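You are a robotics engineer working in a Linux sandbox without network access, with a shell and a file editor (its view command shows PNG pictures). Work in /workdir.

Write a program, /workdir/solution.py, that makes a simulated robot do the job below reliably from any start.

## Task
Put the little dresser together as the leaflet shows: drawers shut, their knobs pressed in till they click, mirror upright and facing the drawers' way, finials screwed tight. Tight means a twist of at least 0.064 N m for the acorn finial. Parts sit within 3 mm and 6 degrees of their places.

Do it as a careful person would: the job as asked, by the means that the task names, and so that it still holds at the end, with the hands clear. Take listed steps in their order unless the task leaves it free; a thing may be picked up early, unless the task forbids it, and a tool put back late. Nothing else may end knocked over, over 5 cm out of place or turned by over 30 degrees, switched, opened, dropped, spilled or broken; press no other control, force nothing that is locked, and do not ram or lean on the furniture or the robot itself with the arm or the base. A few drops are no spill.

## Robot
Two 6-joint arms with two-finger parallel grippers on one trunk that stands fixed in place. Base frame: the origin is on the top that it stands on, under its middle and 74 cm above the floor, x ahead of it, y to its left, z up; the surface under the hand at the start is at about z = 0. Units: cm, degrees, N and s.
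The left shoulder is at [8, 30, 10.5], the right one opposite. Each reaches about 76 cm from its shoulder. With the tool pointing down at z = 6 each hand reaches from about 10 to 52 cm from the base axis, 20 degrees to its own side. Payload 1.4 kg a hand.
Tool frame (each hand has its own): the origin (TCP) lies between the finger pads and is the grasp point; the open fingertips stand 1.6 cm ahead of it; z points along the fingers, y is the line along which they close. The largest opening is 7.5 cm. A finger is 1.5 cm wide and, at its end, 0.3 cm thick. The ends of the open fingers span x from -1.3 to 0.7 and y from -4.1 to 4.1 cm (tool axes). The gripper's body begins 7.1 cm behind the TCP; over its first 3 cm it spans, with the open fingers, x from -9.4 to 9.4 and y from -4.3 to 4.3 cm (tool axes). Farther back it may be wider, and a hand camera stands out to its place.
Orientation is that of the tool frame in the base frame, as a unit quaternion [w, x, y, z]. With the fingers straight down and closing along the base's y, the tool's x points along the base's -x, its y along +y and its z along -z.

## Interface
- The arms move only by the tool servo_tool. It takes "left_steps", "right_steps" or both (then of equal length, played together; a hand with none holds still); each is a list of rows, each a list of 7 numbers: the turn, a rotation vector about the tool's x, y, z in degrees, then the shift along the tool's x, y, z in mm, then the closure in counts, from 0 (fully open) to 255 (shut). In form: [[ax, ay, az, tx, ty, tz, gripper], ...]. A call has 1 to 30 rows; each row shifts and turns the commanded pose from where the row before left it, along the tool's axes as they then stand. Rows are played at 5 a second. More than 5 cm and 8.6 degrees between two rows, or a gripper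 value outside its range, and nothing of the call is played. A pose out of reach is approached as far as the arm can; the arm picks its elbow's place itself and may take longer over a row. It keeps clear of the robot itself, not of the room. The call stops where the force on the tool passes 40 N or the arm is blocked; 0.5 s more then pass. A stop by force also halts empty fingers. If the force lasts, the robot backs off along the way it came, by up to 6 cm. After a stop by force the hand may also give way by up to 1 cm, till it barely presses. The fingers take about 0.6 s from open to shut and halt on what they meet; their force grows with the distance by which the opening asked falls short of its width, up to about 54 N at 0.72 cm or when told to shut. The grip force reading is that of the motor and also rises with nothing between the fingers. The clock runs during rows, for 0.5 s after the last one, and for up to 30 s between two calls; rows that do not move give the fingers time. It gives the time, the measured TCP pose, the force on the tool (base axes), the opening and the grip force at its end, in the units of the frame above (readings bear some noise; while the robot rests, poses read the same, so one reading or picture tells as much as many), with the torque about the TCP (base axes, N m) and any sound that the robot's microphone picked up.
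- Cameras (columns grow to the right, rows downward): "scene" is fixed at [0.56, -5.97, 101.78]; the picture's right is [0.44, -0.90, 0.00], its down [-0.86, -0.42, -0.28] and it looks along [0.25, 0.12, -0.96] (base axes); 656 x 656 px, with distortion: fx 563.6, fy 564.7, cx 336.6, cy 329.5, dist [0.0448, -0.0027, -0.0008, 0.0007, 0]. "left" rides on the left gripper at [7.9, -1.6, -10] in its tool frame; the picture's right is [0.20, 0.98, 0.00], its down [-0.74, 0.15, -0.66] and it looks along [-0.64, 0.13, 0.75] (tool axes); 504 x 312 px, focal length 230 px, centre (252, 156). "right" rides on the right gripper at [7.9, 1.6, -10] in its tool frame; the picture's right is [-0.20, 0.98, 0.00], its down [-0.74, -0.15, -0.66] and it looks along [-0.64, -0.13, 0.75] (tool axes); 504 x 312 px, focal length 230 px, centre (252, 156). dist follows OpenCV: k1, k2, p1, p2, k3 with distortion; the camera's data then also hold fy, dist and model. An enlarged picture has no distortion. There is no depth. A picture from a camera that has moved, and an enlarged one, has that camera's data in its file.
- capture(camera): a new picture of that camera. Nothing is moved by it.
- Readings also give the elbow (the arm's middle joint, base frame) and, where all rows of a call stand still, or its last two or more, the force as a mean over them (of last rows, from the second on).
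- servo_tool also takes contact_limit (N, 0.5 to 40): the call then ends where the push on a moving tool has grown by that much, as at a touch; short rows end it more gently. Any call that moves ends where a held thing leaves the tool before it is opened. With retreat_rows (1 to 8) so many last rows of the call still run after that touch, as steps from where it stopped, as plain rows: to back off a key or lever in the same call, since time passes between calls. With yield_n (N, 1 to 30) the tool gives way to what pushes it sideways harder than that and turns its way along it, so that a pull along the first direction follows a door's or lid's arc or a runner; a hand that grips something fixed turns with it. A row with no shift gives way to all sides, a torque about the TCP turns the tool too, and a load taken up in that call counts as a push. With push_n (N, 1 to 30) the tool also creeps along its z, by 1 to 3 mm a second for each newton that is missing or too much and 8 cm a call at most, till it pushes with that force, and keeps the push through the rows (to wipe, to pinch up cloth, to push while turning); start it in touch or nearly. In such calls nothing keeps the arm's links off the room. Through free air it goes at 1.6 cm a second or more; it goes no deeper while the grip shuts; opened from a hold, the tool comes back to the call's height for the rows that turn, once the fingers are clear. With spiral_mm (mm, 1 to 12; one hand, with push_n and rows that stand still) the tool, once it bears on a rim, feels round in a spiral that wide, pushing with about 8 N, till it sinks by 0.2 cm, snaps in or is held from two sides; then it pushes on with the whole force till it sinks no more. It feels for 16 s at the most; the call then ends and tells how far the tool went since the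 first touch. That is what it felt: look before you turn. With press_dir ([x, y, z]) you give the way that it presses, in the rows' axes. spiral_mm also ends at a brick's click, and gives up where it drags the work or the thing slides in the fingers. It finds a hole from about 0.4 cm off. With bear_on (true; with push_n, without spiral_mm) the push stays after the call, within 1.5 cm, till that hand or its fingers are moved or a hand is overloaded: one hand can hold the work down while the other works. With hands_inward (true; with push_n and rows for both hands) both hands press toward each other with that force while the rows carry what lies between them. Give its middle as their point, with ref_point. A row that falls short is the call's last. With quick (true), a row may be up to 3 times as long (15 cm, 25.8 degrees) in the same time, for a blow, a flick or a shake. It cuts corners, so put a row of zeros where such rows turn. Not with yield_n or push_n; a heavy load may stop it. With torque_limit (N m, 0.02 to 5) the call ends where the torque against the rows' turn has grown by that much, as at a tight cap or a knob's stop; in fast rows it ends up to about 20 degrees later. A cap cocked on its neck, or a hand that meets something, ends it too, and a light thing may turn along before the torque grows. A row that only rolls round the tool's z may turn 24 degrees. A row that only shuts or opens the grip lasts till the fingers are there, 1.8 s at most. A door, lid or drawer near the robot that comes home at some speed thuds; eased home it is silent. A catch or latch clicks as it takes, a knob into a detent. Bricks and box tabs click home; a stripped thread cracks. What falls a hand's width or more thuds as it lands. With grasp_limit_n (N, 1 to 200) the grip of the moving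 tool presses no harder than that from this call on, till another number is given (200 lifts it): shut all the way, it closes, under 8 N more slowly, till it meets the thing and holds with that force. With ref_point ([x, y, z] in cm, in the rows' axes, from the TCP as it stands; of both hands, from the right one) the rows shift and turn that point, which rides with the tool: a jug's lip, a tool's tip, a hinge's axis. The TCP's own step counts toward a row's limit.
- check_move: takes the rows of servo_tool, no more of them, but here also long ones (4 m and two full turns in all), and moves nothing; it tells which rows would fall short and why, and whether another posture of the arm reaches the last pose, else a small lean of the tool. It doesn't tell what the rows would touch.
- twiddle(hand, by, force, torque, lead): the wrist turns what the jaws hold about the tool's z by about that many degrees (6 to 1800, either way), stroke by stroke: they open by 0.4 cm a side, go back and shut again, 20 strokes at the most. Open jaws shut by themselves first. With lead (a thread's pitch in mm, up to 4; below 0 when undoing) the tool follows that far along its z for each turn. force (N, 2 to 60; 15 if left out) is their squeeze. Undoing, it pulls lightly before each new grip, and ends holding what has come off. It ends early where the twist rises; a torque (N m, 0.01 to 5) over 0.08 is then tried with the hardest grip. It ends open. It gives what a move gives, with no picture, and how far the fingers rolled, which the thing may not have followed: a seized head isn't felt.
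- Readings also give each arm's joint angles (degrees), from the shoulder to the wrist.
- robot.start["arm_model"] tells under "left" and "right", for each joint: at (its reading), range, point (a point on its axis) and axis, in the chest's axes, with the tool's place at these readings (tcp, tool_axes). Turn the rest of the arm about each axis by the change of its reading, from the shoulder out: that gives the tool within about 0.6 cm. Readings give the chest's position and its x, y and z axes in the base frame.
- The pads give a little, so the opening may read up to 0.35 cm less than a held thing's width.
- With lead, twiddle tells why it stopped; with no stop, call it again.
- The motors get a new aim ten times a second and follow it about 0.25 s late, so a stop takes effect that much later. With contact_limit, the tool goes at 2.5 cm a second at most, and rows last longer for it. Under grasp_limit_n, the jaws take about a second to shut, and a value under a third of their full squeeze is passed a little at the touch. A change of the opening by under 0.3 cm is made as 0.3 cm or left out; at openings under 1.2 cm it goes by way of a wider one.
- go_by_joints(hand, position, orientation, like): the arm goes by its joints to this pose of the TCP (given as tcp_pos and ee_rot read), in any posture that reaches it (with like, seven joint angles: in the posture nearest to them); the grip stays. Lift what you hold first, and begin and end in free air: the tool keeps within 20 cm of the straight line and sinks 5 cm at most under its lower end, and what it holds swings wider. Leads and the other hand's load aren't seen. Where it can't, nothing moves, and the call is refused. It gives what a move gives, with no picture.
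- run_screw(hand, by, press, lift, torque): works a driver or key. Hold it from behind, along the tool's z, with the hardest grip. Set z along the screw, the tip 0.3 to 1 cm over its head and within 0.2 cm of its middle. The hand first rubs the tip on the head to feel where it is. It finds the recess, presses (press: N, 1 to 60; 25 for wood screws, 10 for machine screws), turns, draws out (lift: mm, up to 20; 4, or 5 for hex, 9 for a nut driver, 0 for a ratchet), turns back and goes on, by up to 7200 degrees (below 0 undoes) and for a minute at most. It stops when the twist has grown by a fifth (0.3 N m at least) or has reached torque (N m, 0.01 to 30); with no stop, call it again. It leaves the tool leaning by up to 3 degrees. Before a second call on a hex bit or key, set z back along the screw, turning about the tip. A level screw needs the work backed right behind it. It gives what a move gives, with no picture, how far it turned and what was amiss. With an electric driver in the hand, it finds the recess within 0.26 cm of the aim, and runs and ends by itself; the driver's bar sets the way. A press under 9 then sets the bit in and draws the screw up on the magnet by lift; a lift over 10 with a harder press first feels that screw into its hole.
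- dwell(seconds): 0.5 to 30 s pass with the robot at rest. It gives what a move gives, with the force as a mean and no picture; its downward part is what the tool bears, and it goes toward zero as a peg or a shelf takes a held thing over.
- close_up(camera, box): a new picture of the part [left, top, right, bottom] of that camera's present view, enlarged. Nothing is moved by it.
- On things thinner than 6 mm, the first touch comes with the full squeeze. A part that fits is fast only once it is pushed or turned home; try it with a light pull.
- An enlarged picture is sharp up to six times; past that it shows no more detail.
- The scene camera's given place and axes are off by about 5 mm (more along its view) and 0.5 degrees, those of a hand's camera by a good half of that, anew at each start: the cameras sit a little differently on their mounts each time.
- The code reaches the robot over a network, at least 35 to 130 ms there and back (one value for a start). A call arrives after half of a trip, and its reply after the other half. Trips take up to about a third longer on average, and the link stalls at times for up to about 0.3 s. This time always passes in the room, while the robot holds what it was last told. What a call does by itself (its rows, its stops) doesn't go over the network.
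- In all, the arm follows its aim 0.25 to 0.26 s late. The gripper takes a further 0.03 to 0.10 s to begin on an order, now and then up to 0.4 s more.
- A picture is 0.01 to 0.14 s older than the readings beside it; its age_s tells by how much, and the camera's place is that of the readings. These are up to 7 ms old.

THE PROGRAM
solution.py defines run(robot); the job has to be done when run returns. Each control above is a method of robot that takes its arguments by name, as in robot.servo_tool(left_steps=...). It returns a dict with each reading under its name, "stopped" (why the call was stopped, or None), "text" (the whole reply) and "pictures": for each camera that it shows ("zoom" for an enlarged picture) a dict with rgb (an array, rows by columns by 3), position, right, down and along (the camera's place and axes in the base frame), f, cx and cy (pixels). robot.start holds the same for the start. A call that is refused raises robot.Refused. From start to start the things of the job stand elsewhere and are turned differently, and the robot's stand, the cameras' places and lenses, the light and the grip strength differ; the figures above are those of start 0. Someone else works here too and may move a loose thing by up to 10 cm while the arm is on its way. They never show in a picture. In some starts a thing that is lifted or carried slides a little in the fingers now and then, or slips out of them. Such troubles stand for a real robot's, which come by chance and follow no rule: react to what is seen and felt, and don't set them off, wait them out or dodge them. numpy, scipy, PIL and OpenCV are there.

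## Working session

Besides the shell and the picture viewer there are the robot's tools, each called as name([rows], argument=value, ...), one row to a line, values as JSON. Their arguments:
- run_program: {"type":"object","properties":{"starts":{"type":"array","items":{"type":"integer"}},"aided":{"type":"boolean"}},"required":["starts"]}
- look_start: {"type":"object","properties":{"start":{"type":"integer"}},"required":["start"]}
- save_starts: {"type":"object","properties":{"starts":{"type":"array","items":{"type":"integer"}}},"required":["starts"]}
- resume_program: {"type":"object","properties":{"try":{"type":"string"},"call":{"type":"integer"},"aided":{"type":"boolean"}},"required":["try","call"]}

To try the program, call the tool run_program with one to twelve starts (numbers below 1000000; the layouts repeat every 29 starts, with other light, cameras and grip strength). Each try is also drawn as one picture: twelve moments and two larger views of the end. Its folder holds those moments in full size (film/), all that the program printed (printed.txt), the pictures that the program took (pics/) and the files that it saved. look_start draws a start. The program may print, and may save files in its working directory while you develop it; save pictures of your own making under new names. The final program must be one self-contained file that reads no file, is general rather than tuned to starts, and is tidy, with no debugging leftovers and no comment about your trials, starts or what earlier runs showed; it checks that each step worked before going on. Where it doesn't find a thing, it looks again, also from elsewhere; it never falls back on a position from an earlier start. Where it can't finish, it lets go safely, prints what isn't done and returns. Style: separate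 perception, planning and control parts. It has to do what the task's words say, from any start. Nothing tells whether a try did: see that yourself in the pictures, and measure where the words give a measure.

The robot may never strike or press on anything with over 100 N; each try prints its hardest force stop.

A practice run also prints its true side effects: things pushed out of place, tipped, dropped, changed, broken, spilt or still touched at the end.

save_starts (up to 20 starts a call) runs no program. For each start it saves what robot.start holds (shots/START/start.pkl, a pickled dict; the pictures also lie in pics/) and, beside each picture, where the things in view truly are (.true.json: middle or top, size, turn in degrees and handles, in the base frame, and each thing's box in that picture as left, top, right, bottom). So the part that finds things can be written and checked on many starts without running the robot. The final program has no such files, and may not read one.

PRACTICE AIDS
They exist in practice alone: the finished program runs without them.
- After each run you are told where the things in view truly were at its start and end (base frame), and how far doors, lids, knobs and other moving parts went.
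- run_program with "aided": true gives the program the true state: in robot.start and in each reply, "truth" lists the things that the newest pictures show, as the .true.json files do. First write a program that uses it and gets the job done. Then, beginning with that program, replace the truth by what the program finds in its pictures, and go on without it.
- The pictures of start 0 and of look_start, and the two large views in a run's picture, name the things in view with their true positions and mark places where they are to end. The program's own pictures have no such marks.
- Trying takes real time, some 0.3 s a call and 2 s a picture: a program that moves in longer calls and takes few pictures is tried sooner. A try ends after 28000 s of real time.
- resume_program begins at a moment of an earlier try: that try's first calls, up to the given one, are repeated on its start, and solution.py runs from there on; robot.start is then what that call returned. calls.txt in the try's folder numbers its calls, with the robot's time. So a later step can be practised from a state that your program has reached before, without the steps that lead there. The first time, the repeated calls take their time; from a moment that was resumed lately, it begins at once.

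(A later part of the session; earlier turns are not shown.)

```bash
cd /workdir; cat src/60_job.py src/25_kit.py
```

```text
# ======================================================================================================
# The job
# ======================================================================================================

class Job(Worker):
    def survey(self):
        bench = self.bench
        views = bench.find_board()
        if not bench.find(bench.chest, views, bench.board.middle, 14):
            raise Trouble('the chest was not found')
        for finial in bench.finials:
            bench.find(finial, views, apply(bench.board.pose, (25, -5, 0)), 24)

    def set_chest(self):
        chest = self.bench.chest
        for _ in range(6):
            route = self.planner.chest_route()
            if not route:
                return
            choice = self.planner.drag(route)
            if choice is None:
                raise Trouble('the chest cannot be reached')
            hand = choice.hand
            self.take(chest, choice, 45)
            self.make_way(hand, [frame @ choice.grip.tool for frame in choice.end[::4]])
            hand.glide(*[frame @ inverse(chest.local) for frame in choice.end], pace=0.5, free=False)
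            self.let_go(hand)
            self.look([hand], [chest], doubt=2)

    def drawer_seat(self, index):
        return Seat(self.bench.drawers[index], self.bench.chest, shift((5.3, -5.3)[index], -5.635, 4.02), EY, (0, 9.63, 0), 9.63,
                    0.8, ((0.06, 0.4, 0.08), (0.5, 0.3, 0.6)), (1.5, 0, 0), (0, 0, 0.1))

    def put_drawer(self, index):
        seat = self.drawer_seat(index)
        hand = self.fetch(seat, [self.link.left], seat.depth + 1.8, 3.0)
        grip = inverse(seat.part.local)
        lifting = [shift(z=rise) @ turn_about((0, -0.25, 2.1), EX, lean) @ grip for rise, lean in ((1.5, 5), (3.0, 15), (4.2, 25))]
        shutting = shift(0, -1.25, 1.0) @ turn(EX, 25) @ pose(axes=grip[:3, :3]) @ pose(-FINGERTIP)
        ahead = [seat.pose(3.0) @ tool for tool in [grip] + lifting] + [seat.pose() @ shutting]
        if not self.brace(hand.other, seat, self.swept(hand, ahead, 3.0), 14):
            raise Trouble('there is no room to hold the chest down')
        self.enter(hand, seat, 1.5)
        for short in (6.0, 3.0):
            hand.glide(seat.tool(short), pace=0.15, free=False)
            if seat.short() > short + 0.5:
                hand.press(seat.tool(short), 1.5 * seat.way_in, seat.entry, 0.3, 14)
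                hand.relax()
        self.check(seat)
        if seat.short() > 5:
            raise Trouble('the drawer jams')
        seat.local = shift(z=-0.15) @ seat.local
        self.leave(hand, seat, [seat.part.pose @ tool for tool in lifting])
        self.shut_drawer(hand, seat, shutting)
        self.unbrace(hand.other)

    def shut_drawer(self, hand, seat, shutting):
        self.check(seat, first=True)
        before = seat.pose(seat.short() + 0.9) @ shutting
        above = shift(z=max(hand.pose[2, 3] - before[2, 3], 2.2)) @ before
        hand.glide(above)
        hand.set_gap(0, 15)
        hand.glide(before)
        hand.glide(seat.pose() @ shutting, pace=0.12, free=False)
        for force in (3, 7, 12):
            hand.press(seat.pose() @ shutting, force * seat.way_in, apply(seat.pose() @ shutting, FINGERTIP))
            seat.part.place(seat.pose(np.clip((seat.pose() @ shutting - hand.pose)[:3, 3] @ seat.way_in, 0, 3)))
            hand.relax()
            self.check(seat, first=True)
            if seat.short() < 0.15:
                break
        hand.glide(seat.pose(1.5) @ shutting, shift(z=2.5) @ seat.pose(1.5) @ shutting)
        if seat.short() > 0.25:
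            raise Trouble('the drawer would not shut')

    def knob_seat(self, index):
        return Seat(self.bench.knobs[index], self.bench.drawers[index], shift(0, -0.99, 0.1) @ turn(EX, -90), EZ, (0, 0, 0.88), 0.88,
                    0.3, ((0.02, 0.02, 0.2), (1.0, 1.0, 0)))

    def put_knob(self, index):
        seat = self.knob_seat(index)
        hand = self.fetch(seat, [self.link.left], seat.depth + 1.6, 0, liking=lambda tool: 2 * tool[:3, 2] @ seat.way_in, grip=54)
        if not self.brace(hand.other, seat, self.swept(hand, [seat.tool(0)], 3.5), 22):
            raise Trouble('there is no room to hold the chest down')
        self.link.sounds.clear()
        self.enter(hand, seat, 2.0)
        self.click_in(hand, seat)
        self.leave(hand, seat)
        self.check(seat)
        self.unbrace(hand.other)

    def click_in(self, hand, seat):
        """Presses a knob harder and harder till it is heard. The other hand bears down and pushes back."""
        other = hand.other
        for force in (5, 8, 11, 14, 17, 20, 24):
            if self.link.heard('snap', 'click'):
                break
            holding = -max(22, 10 + force) * EZ - 0.7 * max(force - 7, 0) * seat.way_in
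            try:
                self.link.play({hand: hand.pressing(seat.tool(0), force * seat.way_in, seat.entry, 0.05, 10),
                                other: other.pressing(other.bracing, holding, apply(other.bracing, FINGERTIP))})
            except Blocked:
                break
            self.check(seat)
        self.link.play({hand: hand.easing(), other: other.easing()})
        if not self.link.heard('snap', 'click'):
            raise Trouble('the knob did not click')

    def rail_seat(self):
        return Seat(self.bench.rail, self.bench.chest, shift(0, 2.07, 6.6), -EZ, (0, 0, 0), 0.8, 0.4,
                    ((0.05, 0.05, 0.1), (3.0, 0.5, 0.4)), (11, 3.2, 0), (0.35, 0.3, 0), (6.0, 0.4, 0))

    def post_seat(self, index):
        return Seat(self.bench.posts[index], self.bench.chest, flat((-8.8, 8.8)[index], 2.07, 6.64, 180 * index), -EZ, (0, 0, 0), 1.95, 0.5,
                    ((0.03, 0.03, 0.15), (1.0, 1.0, 1.5)), (7, 7, 0), (0.35, 0.35, 0), (0.6, 0.6, 0))

    def put_tenon(self, seat):
        """Sets the rail or a post into the chest's top, while the other hand holds the chest down and watches."""
        hand = self.fetch(seat, self.link.hands, seat.depth + 2.0, 0, grip=54)
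        ahead = self.swept(hand, [seat.tool(seat.depth + 0.6, 1, 1), seat.tool(0)], hand.gap + 1.5)
        across = seat.entry - hand.camera.pose[:3, 3]
        braced = self.brace(hand.other, seat, ahead, 16, blind=5.0, across=across)
        if not braced:
            self.watch_entry(hand, seat, across=across)
        self.hook_in(hand, seat, 5.0 if braced else 2.2, (5, 10, 15, 20, 27))
        self.leave(hand, seat)
        self.check(seat)
        self.unbrace(hand.other)

    def mirror_seat(self):
        return Seat(self.bench.mirror, self.bench.chest, shift(0, 2.11, 10.84), -EZ, (0, -0.04, 7.52), 2.73, 0.6,
                    ((0.1, 0.08, 0.05), (9.0, 0.3, 0.4)), (0, 2.5, 0), (0.1, 0, 0), (7.9, 0, 0))

    def put_mirror(self):
        seat, axes = self.mirror_seat(), self.bench.chest.pose[:3, :3]
        hover = seat.depth + 0.8
        hand = self.fetch(seat, self.link.hands, hover, 0, grip=45, aside=shift(y=-3.0))
        self.watch_entry(hand, seat, across=axes[:, 0], toward=axes[:, 1])
        self.check(seat, first=True)
        self.pass_between(hand, seat, hover)
        self.hook_in(hand, seat, 1.5)
        self.line_up(hand, seat, 1.7)
        hand.glide(seat.tool(0), pace=0.08, free=False)
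        if not self.push_home(hand, seat, (1.5, 3, 6)):
            raise Trouble('the mirror would not go into its cradles')
        self.set_upright(hand, seat)

    def set_upright(self, hand, seat):
        """Lets go of the hung mirror. It would roll backward on its pins, so they are set down against the rear cheeks."""
        mirror, lean = seat.part, 1.5
        for tries_left in range(5, -1, -1):
            held, play, pivot = mirror.local, mirror.play, mirror.pivot
            aim = seat.pose() @ shift(y=0.55) @ turn_about(MIRROR_PINS, EX, lean) @ inverse(held)
            hand.relax()
            hand.glide(shift(z=0.3) @ hand.pose, shift(z=0.3) @ aim, pace=0.08, free=False)
            hand.glide(shift(z=-0.15) @ aim, pace=0.05, free=False)
            hand.relax()
            hand.load = None
            mirror.ride(seat.base, seat.pose(), seat.play, pose(MIRROR_PINS))
            for gap in (1.7, 2.3, 3.2, 4.6):
                hand.set_gap(gap)
            self.check(seat, first=True)
            hand.glide(mirror.pose @ inverse(held))
            self.check(seat)
            if abs(self.mirror_lean()) < 3.2 or not tries_left:
                break
            lean = float(np.clip(lean - 0.5 * self.mirror_lean(), -2, 10))
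            hand.set_gap(0, 20)
            mirror.ride(hand.node, mirror.pose, play, pivot)
            hand.load = mirror
        hand.glide(pose(self.planner.room(hand).retreat(hand.posture, 2.5)) @ hand.pose, pace=0.3)

    def mirror_lean(self):
        return np.degrees(difference(self.bench.chest.pose, self.bench.mirror.pose)[3])

    def pass_between(self, hand, seat, hover):
        """Brings the mirror in between the cradles from the front."""
        for _ in range(5):
            for _ in range(2):
                hand.settle(seat.pose(hover) @ shift(y=-1.7) @ inverse(seat.part.local), tries=3)
                self.check(seat)
            hand.glide(seat.tool(hover), pace=0.12, free=False)
            self.check(seat)
            if norm(seat.aside()) < 0.5 and seat.part.angle_to(seat.pose()) < 3:
                return
        raise Trouble('the mirror would not pass between the posts')

    def finial_seat(self, index, finial):
        return Seat(finial, self.bench.posts[index], shift(z=14.45), -EZ, (0, 0, 0), 1.05, 0.15, ((0.03, 0.03, 0.3), (1.5, 1.5, 0)))

    def steps(self):
        return [('survey', self.survey), ('chest', self.set_chest), ('drawer0', lambda: self.put_drawer(0)),
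                ('drawer1', lambda: self.put_drawer(1)), ('knob0', lambda: self.put_knob(0)), ('knob1', lambda: self.put_knob(1)),
                ('rail', lambda: self.put_tenon(self.rail_seat())), ('post0', lambda: self.put_tenon(self.post_seat(0))), ('post1', lambda: self.put_tenon(self.post_seat(1))),
                ('mirror', self.put_mirror)]


class Kind:
    """One sort of part.

    Holds are (point, closing axis, width, cost) in its frame; a turned part can be spun about its z to suit them.
    Rough holds are good only for moving it. Attitudes are the poses in which it may lie, with its middle over the origin of a level top."""

    def __init__(self, name, shape, colour, holds=(), attitudes=(), turned=False, boxes=None, rough=(),
                 depths=(0.3, 0.7, 1.0, 1.25)):
        self.name, self.shape, self.colour, self.turned = name, shape, colour, turned
        self.boxes = shape.boxes if boxes is None else np.array(boxes, float)
        lattice = np.vstack([np.stack(np.meshgrid(*(np.linspace(a, b, int((b - a) / 1.5) + 2) for a, b in zip(*corners))),
                                      -1).reshape(-1, 3) for corners in self.boxes])
        if turned:
            lattice = shape.corners
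        lattice = lattice[np.unique(np.round(lattice / 0.5), axis=0, return_index=True)[1]]
        self.beads = np.c_[lattice, np.zeros(len(lattice))]
        self.attitudes = [self._lying(attitude) for attitude in attitudes]
        self.head = np.array(holds[0][0], float) if turned else shape.middle
        self.grips, self.rough_grips = ([Grip(np.array(point, float), sign * unit(axis), angle, depth, width, cost)
                                         for point, axis, width, cost in some for sign in (1, -1)[:2 - (turned and not axis[2])]
                                         for angle in range(0, 360, step) for depth in depths]
                                        for some, step in ((holds, 5), (rough, 10)))

    def headings(self, step):
        """Its attitudes, turned about the vertical in steps of some degrees."""
        return [turn(EZ, yaw) @ attitude for attitude in self.attitudes
                for yaw in ([0] if self.turned and abs(attitude[2, 2]) > 0.99 else range(0, 360, step))]

    def _lying(self, attitude):
        middle = apply(attitude, self.shape.middle)
        return shift(-middle[0], -middle[1], -apply(attitude, np.vstack([self.beads[:, :3], self.shape.corners]))[:, 2].min()) @ attitude


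class Grip:
    """A pose of the tool in a part's frame. The hold's point lies between the pads, by depth ahead of the TCP."""

    def __init__(self, point, axis, angle, depth, width, cost):
        self.point, self.axis, self.width, self.cost = point, axis, width, cost + 0.5 * depth
        ahead = unit(axis * axis[2] - EZ + 1e-6 * EX * axis[2])
        self.tool = pose(point, np.c_[np.cross(axis, ahead), axis, ahead]) @ turn(EY, angle) @ shift(0.3 - 0.3 * depth, 0, -depth)


UPRIGHT = np.eye(4)
BOARD = Kind('board', board_shape(), CORK)
CHEST = Kind('chest', chest_shape(), TEAL, [((x, 2.07, 8.35), axis, 2.96, 0) for x in (-8.8, 8.8) for axis in (EX, EY)],
             [UPRIGHT], boxes=[*chest_shape().boxes, ((-10.5, -5.0, 0), (10.5, 5.0, 1.22))])
DRAWER = Kind('drawer', drawer_shape(), FELT, [((0, -0.25, 0.7), EY, 1.5, 0)], [turn(EX, -1.6)])
KNOB = Kind('knob', knob_shape(), BRASS, [((0, 0, -1.5), EY, 2.0, 0)], [turn(EX, 90)], turned=True, depths=(1.42,))
RAIL = Kind('rail', rail_shape(), CREAM, [((0, 0, 2.6), EY, 0.8, 0)], [UPRIGHT, turn(EX, 90)])
POST = Kind('post', post_shape(), TEAL, [((0, 0, 11.6), EY, 1.58, 0), ((0, 0, 13.6), EY, 1.58, 0.1), ((0, 0, 13.7), EX, 1.58, 0.3)],
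            [turn(EX, 90), turn(EX, -90), turn(EY, -90)])
MIRROR = Kind('mirror', mirror_shape(), CREAM, [((x, 0, 13.6 - 0.05 * x * x), EY, 1.18, 0.15 * abs(x)) for x in (0, -1.5, 1.5, -2.5, 2.5, -3.5, 3.5)],
              [turn(EX, 90), turn(EX, -90)], boxes=mirror_boxes())
FINIAL = Kind('finial', finial_shape(), CREAM, [((0, 0, 2.0), EY, 2.4, 0)], [turn(EX, 90), turn(EX, 122), UPRIGHT], turned=True,
              rough=[((0, 0, 2.0), (0, 0.84, 0.54), 2.55, 1.0), ((0, 0, 1.7), EZ, 3.4, 1.5)])

BOARD_TOP, CHEST_TOP, MIRROR_PINS = 0.6, 7.4, (0, -0.04, 7.78)

# How the kit is laid out in the holders of its board, with the play that each holder leaves (cm, degrees).
KIT = [(DRAWER, shift(-20.5, y, 2.82) @ turn(EX, -1.6) @ shift(y=-4.3), (0.3, 0.3, 0.02), (0.2, 0.1, 1.5)) for y in (-7.1, 6.4)]
KIT += [(KNOB, shift(-31.5, y, 2.39) @ turn(EX, -90), (0.1, 0.02, 0.2), (1.0, 3.0, 0)) for y in (1.0, -7.0)]
KIT += [(RAIL, shift(23.5, -2.5, BOARD_TOP), (0.2, 0.08, 0.02), (3.0, 0.1, 0.7))]
KIT += [(POST, flat(x, -9.5, BOARD_TOP, yaw), (0.1, 0.1, 0.03), (4.0, 4.0, 3.0)) for x, yaw in ((17.5, 0), (24.5, 180))]
KIT += [(MIRROR, shift(23.5, 5.5, BOARD_TOP), (0.2, 0.08, 0.02), (2.0, 0.1, 0.7))]


class Seat:
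    """Where a part belongs on another one.

    It goes in along an axis, first touches at the point mouth (both in its own frame) and then has depth to go.
    Once in by catch, it has surely found the opening. In place, it has some play (cm, degrees) about that point.
    It is offered with a lean (a rotation vector in degrees) and shifted by an offset. Where the half sizes of its end
    are given as corner, the lean makes a corner lead, which is set inside the opening by that offset."""

    def __init__(self, part, base, local, axis, mouth, depth, catch, play, lean=(0, 0, 0), offset=(0, 0, 0), corner=(0, 0, 0)):
        self.part, self.base, self.local, self.depth, self.catch, self.play = part, base, local, depth, catch, play
        self.axis, self.mouth, self.lean, self.offset, self.corner = (np.array(v, float) for v in (axis, mouth, lean, offset, corner))
        self.cornered = self.corner.any()

    @property
    def inward(self):
        """Signs that lead from the leading corner to the middle of the part's end."""
        return np.sign(np.cross(self.lean, self.axis)) if self.cornered else np.ones(3)

    @property
    def tip(self):
        return self.mouth - self.inward * self.corner

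    def pose(self, short=0.0, offset=0.0, lean=0.0):
        """The part's pose when it still has so far to go, with shares of its offset and its lean."""
        leaning = self.lean * lean
        return (self.base.pose @ self.local @ pose(offset * self.inward * self.offset - short * self.axis)
                @ turn_about(self.tip, leaning, norm(leaning)))

    def tool(self, *stage):
        """The pose of the tool that holds the part at such a stage."""
        return self.pose(*stage) @ inverse(self.part.local)

    @property
    def way_in(self):
        return self.pose()[:3, :3] @ self.axis

    @property
    def entry(self):
        return apply(self.pose(self.depth), self.mouth)

    def landmarks(self, room=0.0):
        """Points round the part's leading end, just before it enters."""
        corners = self.part.shape.corners
        leading = corners[np.abs((corners - self.mouth) @ self.axis) < 0.3]
        leading = np.array(list(itertools.product(*zip(leading.min(0) - room, leading.max(0) + room))))
        return apply(self.pose(self.depth + 0.5), leading)

    def short(self, point=None):
        """How far the part, or a point of it, still has to go."""
        point = self.mouth if point is None else point
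        return float((apply(self.pose(), point) - apply(self.part.pose, point)) @ self.way_in)

    def aside(self):
        """How far the part's leading end lies beside its line, as a vector."""
        return apply(self.part.pose, self.mouth) - apply(self.pose(self.short()), self.mouth)
```

```bash
cd /workdir; cat src/45_planner.py
```

```text
LIFT = 3.2
REST = np.array([0.0, -28.0, 22.0, -24.0, 0.0, 0.0])

# The table, the arms' foot plates and the wall in the base frame; what stands behind the board in its frame.
FURNITURE = np.vstack([MAST, [((-30, -90, -9), (110, 90, 0)), ((-1, 20, 0), (13, 40, 1)), ((-1, -40, 0), (13, -20, 1)),
                              ((-30, 45, 0), (110, 90, 90))]])
BACKDROP = np.array([((-50, 15.8, 0), (-10, 40, 11.5))]
                    + [((-12, 15.8 + step, 0), (48, 40, 2.67 * (step + 1))) for step in range(10)], float)


class Choice:
    """A hand, a grip, and the part's poses when it is taken and when it is let go."""

    def __init__(self, score, hand, grip, start, end):
        self.score, self.hand, self.grip, self.start, self.end = score, hand, grip, start, end


def best_of(choices):
    return max(choices, key=lambda choice: choice.score, default=None)


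class Planner:
    """Chooses grips, viewpoints and routes among the things on the bench."""

    SPARE = 1.4

    def __init__(self, bench):
        self.bench, self.hands = bench, bench.link.hands

    def obstacles(self, without=()):
        bench, held = self.bench, [hand.load for hand in self.hands]
        found = [(np.eye(4), FURNITURE), (bench.board.pose, BACKDROP)]
        if not bench.chest.known:
            found.append((bench.board.pose, np.array([((-18, -17, 0), (18, 15, 9.5))], float)))
        return found + [(part.pose, part.kind.boxes) for part in bench.known() if part not in without and part not in held]

    def room(self, hand, gap=None, without=(), touchable=(), alone=False):
        """The room for a hand as it is now. With alone, it is empty and the other arm is taken to be out of the way."""
        others, guarded = (hand.other.body.parts[0][1],) * 2 if alone else (hand.other.bulk(), hand.other.as_read())
        load = None if alone or not hand.load else moved_beads(hand.load.local[None], hand.load.kind.beads)[0]
        return Room(hand.body, self.obstacles(tuple(without) + tuple(touchable)), others, hand.gap if gap is None else gap,
                    load, [(part.pose, part.kind.boxes) for part in touchable], hand.offset, guarded)

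    def rate(self, hand, part, grips, frames, present=False, ample=0.6):
        """How well each grip suits each of some poses of the part; below zero, not at all. Present, it lies there now."""
        tools = np.array(frames)[None] @ np.array([grip.tool for grip in grips]).reshape(-1, 1, 4, 4)
        joints = hand.kinematics.solve(tools)
        slack = hand.kinematics.slack(joints - hand.offset)
        widths = np.broadcast_to(np.array([grip.width for grip in grips])[:, None], slack.shape)
        scores = np.full(slack.shape, -99.0)
        for width in np.unique(widths):
            chosen = (widths == width) & (slack > 3) & (tools[..., 2, 2] < 0.1)
            if chosen.any():
                room = self.room(hand, width + self.SPARE, alone=True, without=[part] * (not present or part.kind.turned))
                gaps = room.clearance(joints[chosen])
                if present:
                    fingers = moved_beads(tools[chosen], finger_beads(width - PAD_GIVE))
                    gaps = np.minimum(gaps, box_gaps(fingers, self.obstacles([part])))
                scores[chosen] = np.where(gaps > 0.05, 3 + 0.6 * np.minimum(gaps / ample, 1) + np.minimum(slack[chosen], 15) / 30, -99)
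        far = np.linalg.norm(tools[..., :2, 3] - hand.kinematics.points[0, :2], axis=-1)
        return scores - part.kind.turned * tools[..., 2, 1] ** 2 - 0.15 * (1 + tools[..., 2, 2]) - far / 60

    @staticmethod
    def spun(part, frame, lying):
        """The poses that are as good as a given one. A turned part that lies is taken from its sides."""
        if not part.kind.turned:
            return [frame]
        if not lying or abs(frame[2, 2]) > 0.9:
            return [frame @ turn(EZ, spin) for spin in range(0, 360, 15)]
        level = np.degrees(np.arctan2(frame[2, 1], frame[2, 0]))
        return [frame @ turn(EZ, level + half + lean) for half in (0, 180) for lean in (0, -15, 15, -30, 30)]

    def takings(self, hand, part, grips, start=None):
        """Those grips with which a hand can take and lift a part where it lies, or at a start; with their scores and poses."""
        starts = self.spun(part, part.pose if start is None else start, True)
        scores = self.rate(hand, part, grips, starts, start is None)
        usable = np.flatnonzero(scores.max(1) > 0)
        lifted = self.rate(hand, part, [grips[i] for i in usable], [shift(z=LIFT) @ frame for frame in starts], ample=1.6)
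        return {grips[i]: (row.max(), starts[row.argmax()]) for i, row in zip(usable, np.minimum(scores[usable], lifted)) if row.max() > 0}

    def endings(self, hand, part, grips, ends, setting_down=False):
        """Each of the grips that suits all of some poses of a part, with its score and the last of those poses."""
        variants = [self.spun(part, end, setting_down) for end in ends]
        total = np.min([self.rate(hand, part, grips, frames) for frames in variants], 0)
        return [(grips[index], total[index, variant], variants[-1][variant]) for index, variant in zip(*np.nonzero(total > 0))]

    @staticmethod
    def paired(hand, takings, endings, liking=None):
        return [Choice(score + takings[grip][0] - grip.cost + (liking(end @ grip.tool) if liking else 0), hand, grip, takings[grip][1], end)
                for grip, score, end in endings if grip in takings]

    def choose(self, part, ends, hands, liking=None):
        """The best way to take a part from where it lies through other poses with one grip; or None."""
        choices = []
        for hand in hands:
            takings = self.takings(hand, part, part.kind.grips)
            choices += self.paired(hand, takings, self.endings(hand, part, list(takings), ends), liking)
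        return best_of(choices)

    def pick_corner(self, hand, seat):
        """Lets that corner of a held part lead which suits the arm best."""
        def ease(lean):
            seat.lean = lean
            joints = hand.kinematics.solve(seat.tool(seat.depth + 0.6, 1, 1))
            return hand.kinematics.slack(joints - hand.offset) + 5 * min(room.clearance(joints)[0], 1)

        room = self.room(hand, alone=True)
        seat.lean = max([seat.lean * (a, b, 1) for a in (1, -1) for b in (1, -1)], key=ease)

    def swing(self, hand, part, frame, tools, gap):
        """The widest clockwise swing about a turned part at a pose, with one of some grips, as poses of the tool."""
        room, best = self.room(hand, gap, without=[part], alone=True), []
        for tool in tools:
            poses = np.array([frame @ turn(EZ, -spin) @ tool for spin in range(0, 360, 5)])
            joints = hand.kinematics.solve(poses)
            free = (hand.kinematics.slack(joints - hand.offset) > 7) & (np.abs(joints[:, 4]) < 70)
            free[free] = room.clearance(joints[free]) > 0.3
            for start in np.flatnonzero(free & ~np.roll(free, 1)):
                count = int(np.argmin(np.roll(free, -start)))
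                best = max(best, list(np.roll(poses, -start, 0)[:count]), key=len)
        return best

    def places(self, part, zones=()):
        """Lists of poses in which a part can be set down outside some zones: in its holders, then on each open spot."""
        bench, kind = self.bench, part.kind
        others = [(other.pose, other.kind.boxes) for other in bench.known() if other not in (part, bench.board)]
        spots = sorted(itertools.product((0, -6, 6, -13, 13, -20, 20, -27, 27, -33, 33), (-12.5, -7, -1, 5, 11)),
                       key=lambda spot: abs(spot[0]) + 0.6 * spot[1])
        groups = [([home for other, home, *_ in KIT if other is kind and kind is not POST], 0.5, others)]
        groups += [([shift(x, y, BOARD_TOP) @ attitude for attitude in kind.headings(45)], 2.4,
                    others + [(bench.board.pose, BOARD.boxes[1:])]) for x, y in spots]
        for homes, margin, obstacles in groups:
            frames = bench.board.pose @ np.reshape(homes, (-1, 4, 4))
            spheres = moved_beads(frames, kind.beads)
            free = (box_gaps(spheres, obstacles) > margin) & (box_gaps(spheres, zones) > 0) & bench.support(spheres[..., :3]).all(1)
            yield [frame for frame in frames[free] if np.max(distance(frame, part.pose) / np.array([1, 20])) > 1]

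    def station(self, part, ends=None, hands=(), liking=None, zones=()):
        """How to move a part to a place outside some zones, from which one of some hands can bring it to its ends; or None."""
        kind = part.kind
        here = {hand: self.takings(hand, part, kind.grips + kind.rough_grips) for hand in self.hands}
        there = {hand: self.endings(hand, part, kind.grips, ends) for hand in hands}
        for places in self.places(part, zones) if any(here.values()) else []:
            choices = []
            for place in places:
                first = best_of(choice for hand, takings in here.items() for choice in self.paired(
                    hand, takings, self.endings(hand, part, list(takings), [shift(z=3) @ place, place], True)))
                second = first and best_of(choice for hand, endings in there.items() for choice in self.paired(
                    hand, self.takings(hand, part, list({ending[0]: 0 for ending in endings}), place), endings, liking))
                if second or first and not hands:
                    first.score += second.score if second else 0
                    choices.append(first)
            if choices:
                return best_of(choices)
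        return None

    def vantage(self, hand, points, spheres=np.zeros((2, 0, 4)), **wishes):
        """A posture, clear of some spheres, from which a hand's camera sees some points; or None."""
        target, kinematics = np.mean(points, 0), hand.kinematics
        bearing = np.degrees(np.arctan2(*(target - kinematics.points[0])[1::-1]))
        turns = np.array([turn(EZ, bearing + heading) @ turn(EX, lean) @ tool_at((0, 0, 0), 0, tilt)
                          for heading in range(-120, 121, 15) for lean in (-30, 0, 30) for tilt in range(-30, 61, 15)])
        spots = apply(hand.camera.local, [far * unit((right, down, 1)) for far in (18, 22, 27, 34)
                                          for right in (-0.5, 0, 0.5) for down in (-0.38, -0.15)])
        tools = np.repeat(turns, len(spots), 0)
        tools[:, :3, 3] = target - np.einsum('nab,mb->nma', turns[:, :3, :3], spots).reshape(-1, 3)
        joints = np.vstack([hand.posture, kinematics.solve(tools)])
        moves = np.abs(joints - hand.posture).max(1)
        return self._best_view(hand, self.room(hand), joints, 0.15 * (moves < 0.1) - moves / 300, points, spheres, **wishes)

    def brace(self, hand, seat, spheres, blind=2.0, across=None):
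        """A posture in which a hand's shut fingers bear on the chest's top and its camera sees a seat.

        For a seat in the front, the fingers stand behind it, so that a push there cannot turn the chest."""
        chest, frontal = self.bench.chest, abs(seat.way_in[2]) < 0.5
        line = apply(inverse(chest.pose), seat.entry)[0] * frontal
        spots = [(line + aside, y, CHEST_TOP) for aside in (0, -2.5, 2.5, -5, 5, -8, 8, -10, 10) for y in (-3.5, -1.5, 0.3, 3.4, 4.5)
                 if abs(line + aside) < (10.5 if y < -1 or y > 4 else 6) and (frontal or y < -1)]
        turns = [turn(EZ, heading) @ turn(EX, lean) @ tool_at((0, 0, 0), 0, tilt) for heading in range(0, 360, 15)
                 for lean in range(-30, 31, 10) for tilt in range(-30, 31, 10)]
        tools = np.array([chest.pose @ pose(spot) @ turned @ pose(-FINGERTIP) for spot in spots for turned in turns])
        joints = hand.kinematics.solve(tools)
        scores = -0.3 * frontal * np.repeat(np.abs(np.array(spots)[:, 0] - line), len(turns)) - 4 * (1 + tools[:, 2, 2])
        scores[hand.kinematics.slack(joints - hand.offset) < 9] = np.nan
        room, spheres = self.room(hand, 0.0, touchable=[chest]), (spheres[0], spheres[1] + (0, 0, 0, 1.0))
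        return self._best_view(hand, room, joints, scores, seat.landmarks(), spheres, across, seat.way_in if frontal else None, blind)

    def _best_view(self, hand, room, joints, scores, points, spheres, across=None, toward=None, blind=9.0):
        """Of some postures with their scores, the free one with the best view of some points.

        The view is better near, at right angles to across and along toward. Blind is the cost of none at all."""
        points, kinematics = np.asarray(points), hand.kinematics
        room.others, room.guarded = np.vstack([room.others, spheres[0]]), np.vstack([room.guarded, spheres[1]])
        usable = (kinematics.slack(joints) > 3) & (np.abs(joints[:, 0]) < 100) & (joints[:, 1] > -35) & np.isfinite(scores)
        usable[usable] = room.roughly(joints[usable]) > 1.8
        joints, scores = joints[usable], scores[usable]
        tools = kinematics.forward(joints)
        cameras = tools @ hand.camera.local
        rays = points.mean(0) - cameras[:, :3, 3]
        far, rays = np.linalg.norm(rays, axis=1), unit(rays)
        right, down, ahead = np.einsum('nab,nma->bnm', cameras[:, :3, :3], points - cameras[:, None, :3, 3])
        outside = (np.abs(right) > 0.8 * ahead) | (np.abs(down + 0.2 * ahead) > 0.36 * ahead)
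        scores = scores - far / 14 - blind * outside.mean(1)
        scores += (0 if across is None else -1.5 * (rays @ unit(across)) ** 2) + (0 if toward is None else 1.5 * rays @ unit(toward))
        order, best = np.argsort(-scores)[:1500], (-np.inf, None)
        screens, fingers = np.vstack([*hand.other.spheres(), spheres[0]]), finger_beads(room.gap)
        for batch in np.array_split(order, len(order) // 80 + 1):
            if len(batch) and scores[batch[0]] > best[0]:
                for index in batch[room.clearance(joints[batch]) > 1.6][::2]:
                    if scores[index] > best[0]:
                        hiding = np.vstack([screens, moved_beads(tools[index, None], fingers)[0]])
                        best = max(best, (scores[index] + 2.5 * (self._seen(cameras[index, :3, 3], points, hiding) - 1), index))
        return None if best[1] is None else joints[best[1]]

    def _seen(self, eye, points, screens):
        """The share of the points that nothing hides from an eye."""
        far, rays = np.linalg.norm(points - eye, axis=1), unit(points - eye)
        standing = [part for part in self.bench.known() if part not in [hand.load for hand in self.hands]]
        return np.mean(np.minimum(cast(standing, eye, rays)[0] + 0.5, screened(screens, eye, rays)) > far)

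    def chest_route(self):
        """Poses that lead the chest, clear of the kit, to where both arms can work on it; none if it is there."""
        bench, board = self.bench, self.bench.board.pose
        local = inverse(board) @ bench.chest.pose
        now = np.r_[local[:2, 3], yaw_of(local)]
        ahead = float(np.clip(apply(inverse(board), (35, board[1, 3], 0))[1], -3, 7))
        outline = np.array([(x, y, 1.5, 0) for x in np.linspace(-11.4, 11.4, 17) for y in np.linspace(-5.7, 5.7, 9)
                            if abs(x) > 11 or abs(y) > 5.5])
        obstacles = [(part.pose, part.kind.boxes) for part in bench.known() if part is not bench.chest]
        small = [(part.pose, part.kind.boxes) for part in bench.finials if part.known]

        def frames(states):
            return np.array([board @ flat(x, y, BOARD_TOP, yaw) for x, y, yaw in states])

        def leg(a, b):
            return list(np.linspace(a, b, int(max(norm(b[:2] - a[:2]) / 0.7, abs(b[2] - a[2]) / 4)) + 2)[1:])

        def cramped(states):
            return 10 * np.sum(1.2 - box_gaps(moved_beads(frames(states), outline), obstacles, 1.2))

        def unhandy(state):
            return 0.3 * abs(state[0]) + cramped([state]) + 4 - box_gaps(moved_beads(frames([state]), outline), small)[0]

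        goal = min((np.array([x, ahead, 0.0]) for x in (0, -1, -2, -3)), key=unhandy)
        if abs(now[2]) < 6 and abs(now[0] - goal[0]) < 2 and -0.8 < now[1] - goal[1] < 2 and unhandy(now) < unhandy(goal) + 1.5:
            return []
        routes = []
        for yaw in {0.0, 360.0 * np.sign(now[2]) * (abs(now[2]) > 140)}:
            for x, y in itertools.product((-3, -1.5, 0, 1.5), (-3, 0, 3)):
                for share in (0.0, 0.4):
                    marks = [now, np.r_[x, y, now[2] + share * (yaw - now[2]) / 2], np.r_[x, y, yaw - share * (yaw - now[2]) / 2],
                             np.r_[goal[:2], yaw]]
                    routes.append(sum((leg(a, b) for a, b in zip(marks, marks[1:])), []))
            routes.append(leg(now, np.r_[goal[:2], yaw]))
        return list(frames(min(routes, key=lambda states: len(states) + 2 * cramped(states[::2]))))

    def drag(self, route):
        """The hand and grip that can lead the chest farthest along a route, with the poses that it reaches."""
        chest, best = self.bench.chest, (0, None)
        grips = [grip for grip in chest.kind.grips if grip.tool[2, 2] < -0.999 and grip.tool[2, 3] > 9.3]
        for hand, grip in itertools.product(self.hands, grips):
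            joints = hand.kinematics.solve(np.array([chest.pose] + route) @ grip.tool)
            gaps = self.room(hand, grip.width + self.SPARE, without=[chest], alone=True).clearance(joints)
            slack = hand.kinematics.slack(joints - hand.offset)
            count = int(np.argmin(np.r_[(gaps > 1.0) & (slack > 5), False])) - 1
            score = count + min(gaps[:count + 1].min(initial=9), 3) / 6 + min(slack[:count + 1].min(initial=40), 40) / 80
            if count > 0 and score > best[0]:
                best = score, Choice(score, hand, grip, chest.pose, route[:count])
        return best[1]
```

```bash
cd /workdir; cat src/35_bench.py; cat dev/harness.py; cat dev/skip.py
```

```text
class Part(Node):
    """A thing on the bench. It is unknown, lies loose or in its holder, is held, or is fitted to the dresser."""

    def __init__(self, kind):
        super().__init__(kind.name, shape=kind.shape)
        self.kind, self.known, self.fitted, self.play, self.pivot = kind, False, False, None, np.eye(4)

    @property
    def middle(self):
        return apply(self.pose, self.shape.middle)

    @property
    def corners(self):
        return apply(self.pose, self.shape.corners)

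    def surroundings(self, room):
        """The corners of a box round it, with some room to spare."""
        corners = self.corners
        return np.array(list(itertools.product(*zip(corners.min(0) - room, corners.max(0) + room))))

    def angle_to(self, frame):
        return angle_between(self.pose[:3, 2], frame[:3, 2]) if self.kind.turned else distance(self.pose, frame)[1]

    def lay(self, frame):
        """Notes that it lies loose at about this pose."""
        self.parent, self.local, self.known, self.fitted, self.play = None, frame.copy(), True, False, None
        self.loosen()

    def ride(self, parent, frame, play, pivot=np.eye(4)):
        """Notes that it sits in or on something, with some play (cm, degrees) about a frame given in its own."""
        self.parent, self.known, self.fitted, self.play, self.pivot = parent, True, False, play, pivot
        self.place(frame)
        self.loosen()

    def loosen(self, scale=1.0):
        """Allows for the ways in which it can lie otherwise than thought."""
        if self.play:
            self.doubt(*(scale * np.array(spread) for spread in self.play), self.pose @ self.pivot)
        elif self.kind.turned:
            along = unit(self.pose[:3, 2] * (1, 1, 0) + (1e-3, 0, 0))
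            self.doubt((0.3 * scale, 0.3 * scale, 0.12), (0, 4 * scale, 5 * scale),
                       pose(self.middle, np.c_[along, np.cross(EZ, along), EZ]))
        else:
            self.doubt((0.25 * scale, 0.25 * scale, 0.01), (0.05, 0.05, 1.2 * scale), pose(self.middle))


class Bench:
    """What is known of the board and the parts, and the looking that keeps it up to date."""

    def __init__(self, link):
        self.link, self.start = link, link.robot.start['pictures']
        self.overhead = Node('scene camera', camera_pose(self.start['scene']))
        self.board, self.chest = Part(BOARD), Part(CHEST)
        self.kit = [Part(kind) for kind, *_ in KIT]
        self.drawers, self.knobs, (self.rail,), self.posts, (self.mirror,) = (
            [part for part in self.kit if part.kind is kind] for kind in (DRAWER, KNOB, RAIL, POST, MIRROR))
        self.finials = [Part(FINIAL), Part(FINIAL)]
        self.parts = [self.board, self.chest] + self.kit + self.finials

    def known(self):
        return [part for part in self.parts if part.known]

    def scene(self):
        return self.known() + [hand.node for hand in self.link.hands]

    def support(self, points):
        """Height of the board or the table under points."""
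        local = apply(inverse(self.board.pose), points)
        return BOARD_TOP * ((np.abs(local[..., 0]) < 36) & (np.abs(local[..., 1]) < 15))

    def resting(self, part):
        """The pose in which a part comes to lie when it is let go where it is."""
        frame = part.pose
        if part.kind.turned:
            attitude = min(part.kind.attitudes, key=lambda other: abs(other[2, 2] - frame[2, 2]))
            yaw = np.degrees(np.arctan2(frame[0, 2], -frame[1, 2]))
        else:
            attitude = max(part.kind.attitudes, key=lambda other: other[2, :3] @ frame[2, :3])
            yaw = yaw_of(frame[:3, :3] @ attitude[:3, :3].T)
        return flat(*part.middle[:2], self.support(part.middle), yaw) @ attitude

    def view(self, hand=None, box=None, picture=None):
        """A picture from a hand or, with none, from the scene camera."""
        picture = picture or self.link.picture(hand.side if hand else 'scene', box)
        screens = [other.spheres()[0] + (0, 0, 0, 0.4) for other in self.link.hands if other is not hand]
        return View(picture, hand.camera if hand else self.overhead, np.vstack(screens))

    def close_view(self, hand, points, least=130):
        """An enlarged picture round some points, or None if they are not in the camera's field."""
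        wide = View(self.start[hand.side if hand else 'scene'], hand.camera if hand else self.overhead)
        pixels, depths = wide.project(np.asarray(points))
        pixels = pixels[(depths > 3) & wide.inside(pixels, -30)]
        if not len(pixels):
            return None
        size = wide.size * np.clip(max((np.ptp(pixels, axis=0) + 30) / wide.size), least / wide.size[0], 1)
        corner = np.clip((pixels.min(0) + pixels.max(0) - size) / 2, 0, wide.size - size)
        return self.view(hand, np.r_[corner, corner + size])

    def all_views(self):
        """Pictures from both hands, and enlarged ones of both halves of the board from the scene camera."""
        halves = [apply(self.board.pose, list(itertools.product(xs, (-22, 18), (0, 10)))) for xs in ((-42, 2), (-2, 42))]
        return [self.view(hand) for hand in self.link.hands] + [self.close_view(None, points) for points in halves]

    def measure(self, views, subjects=()):
        """Fits the cameras' carriers and the subjects to some views. Returns the subjects that were recognised."""
        hands = [hand for hand in self.link.hands if any(view.camera is hand.camera for view in views)]
        carriers = [hand.node for hand in hands] + [self.overhead] * any(view.camera is self.overhead for view in views)
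        parts = list(subjects) + [part for part in (self.board, self.chest) if part.known and part not in subjects]
        widened = False
        while True:
            pairs = [(view, part) for view in views for part in parts if self._may_show(view, part)]
            fit = Fit(carriers + [part for part in subjects if part in parts], self.scene())
            for carrier in carriers:
                fit.hunt([(view, part) for view, part in pairs if carrier in view.camera.chain()
                          and carrier not in part.chain()], [carrier])
            for part in fit.free[len(carriers):]:
                fit.hunt([(view, shown) for view, shown in pairs if part in shown.chain()], [part])
            fit.refine(pairs)
            evidence = {part: fit.evidence(part) for part in parts}
            absent = [part for part, (share, count) in evidence.items() if count and share < 0.33]
            if not absent:
                break
            fit.undo()
            if widened:
                parts = [part for part in parts if part not in absent]
            else:
                widened = True
                for hand in hands:
                    hand.distrust()
        for hand in hands:
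            hand.learn(fit.cov_of(hand.node))
        self.last_fit = fit
        return [part for part in subjects if part in parts and evidence[part][1] >= 20]

    @staticmethod
    def _may_show(view, part):
        pixel, depth = view.project(part.middle)
        return depth > -part.shape.radius and (depth < 2 * part.shape.radius
                                               or view.inside(pixel, -1.5 * part.shape.radius * view.focal[0] / depth))

    def calibrate(self, hand, view):
        """Finds how a hand's camera sits on its mount, from the edges of the fingers."""
        size, view.size = view.size, np.minimum(view.size, (view.size[0], 225))
        fit = Fit([hand.camera], [hand.node])
        fit.hunt([(view, hand.node)])
        fit.refine([(view, hand.node)])
        view.size = size
        if fit.evidence()[0] < 0.35:
            fit.undo()

    def find_board(self):
        """Finds the board with the kit in its holders, and the hands' true places beside it, in the first pictures."""
        solids = list(BOARD.shape.solids)
        for kind, home, *_ in KIT:
            solids += [Solid(*np.split(apply(home, solid.corners), 2), solid.material) for solid in kind.shape.solids]
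        views = [self.view(hand, picture=self.start[hand.side]) for hand in self.link.hands]
        overhead = self.view(picture=self.start['scene'])
        for hand, view in zip(self.link.hands, views):
            self.calibrate(hand, view)
        maps = [ColourMap(view, [hand.node for hand in self.link.hands]) for view in [overhead] + views]
        spots = np.stack(np.meshgrid(np.arange(24, 41, 0.8), np.arange(-8, 13, 0.8), 0), -1).reshape(-1, 3)
        guesses = likely_poses(maps, Shape(solids), CORK, [turn(EZ, yaw) for yaw in range(-104, -75, 2)], spots, 45, 1)
        if not guesses:
            raise Trouble('the board was not found')
        self.board.lay(guesses[0][1])
        for part, (_, home, cm, degrees) in zip(self.kit, KIT):
            part.ride(self.board, self.board.pose @ home, (cm, degrees))
        self.board.loosen(3)
        self.overhead.doubt(0.3, 0.3)
        fit = Fit([self.board, self.overhead], self.scene())
        pairs = [(overhead, part) for part in self.known()]
        fit.hunt(pairs, [self.board])
        fit.refine(pairs)
        self.overhead.doubt(0.1, 0.1)
        for view in views:
            self.measure([view], [part for part in self.kit if part.shape.radius > 4])
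        return [overhead] + views

    def find(self, part, views, centre, radius, shunned=()):
        """Searches some views for a part that lies loose within a radius of a point, but not at some shunned points."""
        kind, part.known, was = part.kind, False, (part.parent, part.local)
        maps = [ColourMap(view, self.scene()) for view in views]
        step = float(np.clip(kind.shape.radius / 8, 0.35, 1.0))
        spots = np.stack(np.meshgrid(*[np.arange(-radius, radius, step)] * 2, 0), -1).reshape(-1, 3)
        spots = spots[np.linalg.norm(spots, axis=1) < radius] + (centre[0], centre[1], 0)
        for point in [*shunned, *(other.middle for other in self.known() if other.kind is kind)]:
            spots = spots[np.linalg.norm((spots - point)[:, :2], axis=1) > 2.0]
        spots[:, 2] = self.support(spots)
        height = apply(kind.attitudes[0], kind.shape.middle)[2] * EZ
        votes = [m.vote(spots + height, kind.colour) for m in maps]
        if kind is not MIRROR:
            spots = spots[np.max([chance * usable for chance, usable in votes], 0) > 0.4]
        attitudes, best = kind.headings(30 if kind.turned else 10), (0.58 if kind.turned else 0.42, None)
        for colours, frame in likely_poses(maps, kind.shape, kind.colour, attitudes, spots, 9 if kind.turned else 16):
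            part.lay(frame)
            part.loosen(2.5)
            fit, pairs = Fit([part], self.scene()), [(view, part) for view in views]
            fit.hunt(pairs)
            fit.refine(pairs)
            share, count = fit.evidence()
            if count >= 10 and share + 0.15 * min(colours - 0.4, 0.4) > best[0]:
                best = share + 0.15 * min(colours - 0.4, 0.4), part.pose
        if best[1] is None:
            part.known, (part.parent, part.local) = False, was
        else:
            part.lay(best[1])
        self.last_score = best[0]
        return part.known

    def orient(self, part, views):
        """Tries a loose turned part in every attitude about its head, and keeps the one that explains the most edges.

        Returns the share of its outline that was found."""
        eye, head = views[-1].camera.pose[:3, 3], apply(part.pose, part.kind.head)
        pairs, ground, results = [(view, part) for view in views], self.support(head), []

        def tried(frame, doubt):
            part.lay(frame)
            part.loosen(doubt)
            fit = Fit([part], self.scene())
            fit.refine(pairs, (5.0, 2.0))
            share, count = fit.evidence()
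            return (share - 0.35) * count, share, part.pose

        for attitude in part.kind.headings(24):
            frame = shift(z=ground) @ attitude
            local = apply(frame, part.kind.head)
            spot = eye + (head - eye) * (local[2] - eye[2]) / min(head[2] - eye[2], -1)
            results.append(tried(shift(*(spot - local)[:2]) @ frame, 1.5))
        _, share, frame = max(results, key=lambda result: result[0])
        part.lay(frame)
        return share


# ---------------------------------------------------------------- development harness
import pickle, io, base64, time, traceback, zlib
np.set_printoptions(precision=2, suppress=True, linewidth=200)
KINDS = {k.name: k for k in (BOARD, CHEST, DRAWER, KNOB, RAIL, POST, MIRROR, FINIAL)}
DEV = dict(calls=0, pics=0, t=0.0, n=0, log=open('log.txt', 'w') if 'OFFLINE' not in globals() else None, cpu=time.process_time())
CLASSES = {c.__name__: c for c in list(globals().values()) if isinstance(c, type) and c.__module__ == Job.__module__}

def log(*a, show=False):
    s = '[%d %.0fs] ' % (DEV['calls'], DEV['t']) + ' '.join(str(x) for x in a)
    if DEV['log']: DEV['log'].write(s + '\n'); DEV['log'].flush()
    if show or DEV.get('verbose'): print(s)

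def dumps(obj, job):
    ids = {id(job.link.robot): ('robot',), id(job.bench.start): ('start',)}
    for n, k in KINDS.items(): ids[id(k)] = ('kind', n); ids[id(k.shape)] = ('shape', n)
    for n, c in CLASSES.items(): ids[id(c)] = ('class', n)
    for h in job.link.hands: ids[id(h.node.shape)] = ('fingers', h.gap)
    class P(pickle.Pickler):
        def persistent_id(self, o): return ids.get(id(o))
    f = io.BytesIO(); P(f).dump(obj); return f.getvalue()

def loads(data, robot, start):
    class U(pickle.Unpickler):
        def persistent_load(self, p):
            return {'robot': lambda: robot, 'start': lambda: start, 'kind': lambda: KINDS[p[1]], 'shape': lambda: KINDS[p[1]].shape,
                    'class': lambda: CLASSES[p[1]], 'fingers': lambda: finger_shape(p[1])}[p[0]]()
    return U(io.BytesIO(data)).load()

View.__getstate__ = lambda self: {k: v for k, v in self.__dict__.items() if k not in ('rgb', 'looks')}
View.__copy__ = lambda self: (lambda v: (v.__dict__.update(self.__dict__), v)[1])(View.__new__(View))
def around(cls, name):
    def deco(f):
        old = getattr(cls, name); setattr(cls, name, lambda self, *a, **k: f(old, self, *a, **k))
    return deco

@around(View, '__init__')
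def _(old, self, picture, *a, **k):
    old(self, picture, *a, **k); self.meta = {k: v for k, v in picture.items() if k != 'rgb'}

@around(Link, 'call')
def _(old, self, name, **k):
    r = old(self, name, **k); DEV['calls'] += 1; DEV['t'] = r.get('t', DEV['t'])
    if name in ('capture', 'close_up'):
        DEV['pics'] += 1; key = k['camera'] if name == 'capture' else 'zoom'
        r['pictures'][key]['file'] = '%03d_%s' % (DEV['calls'], key)
        cv2.imwrite('p%s.png' % r['pictures'][key]['file'], np.ascontiguousarray(r['pictures'][key]['rgb'][..., ::-1]), [cv2.IMWRITE_PNG_COMPRESSION, 1])
    else:
        DEV['reply'] = r
        extra = [l for l in str(r.get('text', '')).split('\n') if not l.startswith(('left_', 'right_', 't:', 'chest '))]
        extra = [l for l in extra if l.strip() and 'joints allow a turn' not in l]
        if extra or r.get('stopped'): log('REPLY', extra, r.get('stopped'), [a for a in r if not a.startswith(('left', 'right', 'chest')) and a not in ('t', 'text', 'stopped', 'pictures')])
    if r.get('truth'): DEV['truth'] = r['truth']
    return r

@around(Bench, 'measure')
def _(old, self, views, subjects=()):
    job = DEV['job']
    if DEV['log'] and DEV.get('dump', True):
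        DEV['n'] += 1; open('m%04d.pkl' % DEV['calls'], 'wb').write(dumps((job, views, list(subjects)), job))
    before = [n.pose for n in list(subjects) + [h.node for h in self.link.hands]]; t = time.process_time()
    r = old(self, views, subjects); fit = self.last_fit
    log('  measure', len(views), ' '.join('%s ev %.2f/%d mv %.2f/%.1f' % (p.name, *fit.evidence(p), *distance(b, p.pose)) + ('' if p in r else ' ABSENT') for p, b in zip(subjects, before)),
        'hands', ' '.join('%.2f/%.1f' % distance(b, h.pose) for b, h in zip(before[-2:], self.link.hands)), 'cpu %.1f' % (time.process_time() - t))
    return r

@around(Hand, 'aims')
def _(old, self, postures):
    slack = self.kinematics.slack(np.atleast_2d(postures))
    if slack.min() < 2.5: log('  near limit', self.side, np.atleast_2d(postures)[slack.argmin()].round(1))
    return old(self, postures)

@around(Hand, 'aim_anew')
def _(old, self, command):
    b = self.push
    try: old(self, command)
    finally: log('  AIM ANEW', self.side, b, '->', self.push)

@around(Hand, 'glide')
def _(old, self, *tools, **k):
    q = self.posture; old(self, *tools, **k); goal = self.kinematics.solve(tools[-1])
    log('  glide', self.side, 'want', goal - q, 'left', goal - self.posture, 'err', tools[-1][:3, 3] - self.pose[:3, 3])

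@around(Hand, 'press')
def _(old, self, tool, force, point, *a, **k):
    local = apply(inverse(self.pose), point); old(self, tool, force, point, *a, **k)
    log('  press', self.side, force.round(1), a, 'moved', apply(self.pose, local) - point, 'turned', np.degrees(rotvec(self.pose @ inverse(tool))).round(1))

@around(Hand, 'set_gap')
def _(old, self, gap, force=None):
    old(self, gap, force); log('  gap', self.side, gap, force, '->', self.gap, DEV['reply'].get(self.side + '_grasp_force'))

@around(Worker, 'travel')
def _(old, self, hand, goal, *a, **k):
    t = time.process_time(); old(self, hand, goal, *a, **k)
    log(' travel', hand.side, 'to', hand.pose[:3, 3], 'q', goal.round(0), 'left', goal - hand.posture, 'cpu %.1f' % (time.process_time() - t))

@around(Worker, 'take')
def _(old, self, part, choice, *a, **k):
    tool = choice.start @ choice.grip.tool
    log('take', part.name, choice.hand.side, 'z', tool[:3, 2], 'x', tool[:3, 0], 'depth', apply(inverse(choice.grip.tool), choice.grip.point)[2].round(2), 'score %.2f' % choice.score)
    return old(self, part, choice, *a, **k)

@around(Worker, 'check')
def _(old, self, seat, *a, **k):
    try: return old(self, seat, *a, **k)
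    finally: log(' check', seat.part.name, 'in %.2f tip %.2f' % (seat.depth - seat.short(), seat.depth - seat.short(seat.tip)), 'aside', seat.base.pose[:3, :3].T @ seat.aside(), 'turn', np.degrees(difference(seat.pose(), seat.part.pose)[3:]).round(1))

def run(robot):
    if globals().get('RESUME'):
        job, first, DEV['t'], start = loads(zlib.decompress(base64.b64decode(RESUME)), robot, None)
        job.bench.start = {k: dict(v, rgb=np.zeros(v['shape'], np.uint8)) for k, v in start.items()}
        DEV['calls'] = RESUME_CALL
    else:
        job, first = Job(robot), 0
    DEV['job'] = job
    for h in job.link.hands: h.__dict__.setdefault('bent', np.zeros(6))
    start = {k: dict({a: b for a, b in v.items() if a != 'rgb'}, shape=v['rgb'].shape) for k, v in job.bench.start.items()}
    for k, v in job.bench.start.items(): v['file'] = '000_' + k
    wall = time.time()
    for index, (name, step) in list(enumerate(job.steps()))[first:]:
        if DEV['log']: open('state_%s_%d.pkl' % (name, DEV['calls']), 'wb').write(dumps((job, index, DEV['t'], start), job))
        log('==', name)
        try: job.attempt(name, step) if hasattr(job, 'attempt') else step()
        except Exception as e:
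            log('FAILED', name, repr(e), show=True); log(traceback.format_exc(), show=not isinstance(e, Trouble)); break
        if name == globals().get('LAST'):
            if DEV['log']: open('state_end_%d.pkl' % DEV['calls'], 'wb').write(dumps((job, index + 1, DEV['t'], start), job))
            break
    log('end pics', DEV['pics'], 'cpu %.0f' % (time.process_time() - DEV['cpu']), 'wall %.0f' % (time.time() - wall), show=True)

@around(Bench, 'orient')
def _(old, self, part, views):
    b = part.pose; r = old(self, part, views); log(' orient', part.name, '%.2f' % r, part.middle, part.pose[:3, 2], 'was', b[:3, 2]); return r

@around(Bench, 'find')
def _(old, self, part, views, *a, **k):
    t = time.process_time(); r = old(self, part, views, *a, **k); log(' find', part.name, r, '%.2f' % self.last_score, part.middle, 'cpu %.1f' % (time.process_time() - t)); return r
_steps=Job.steps
def steps(self):
    def wrap_(name,step):
        def f():
            if name.startswith(('drawer','knob')): return
            step()
        return f
    return [(n,wrap_(n,s)) for n,s in _steps(self)]
Job.steps=steps
```

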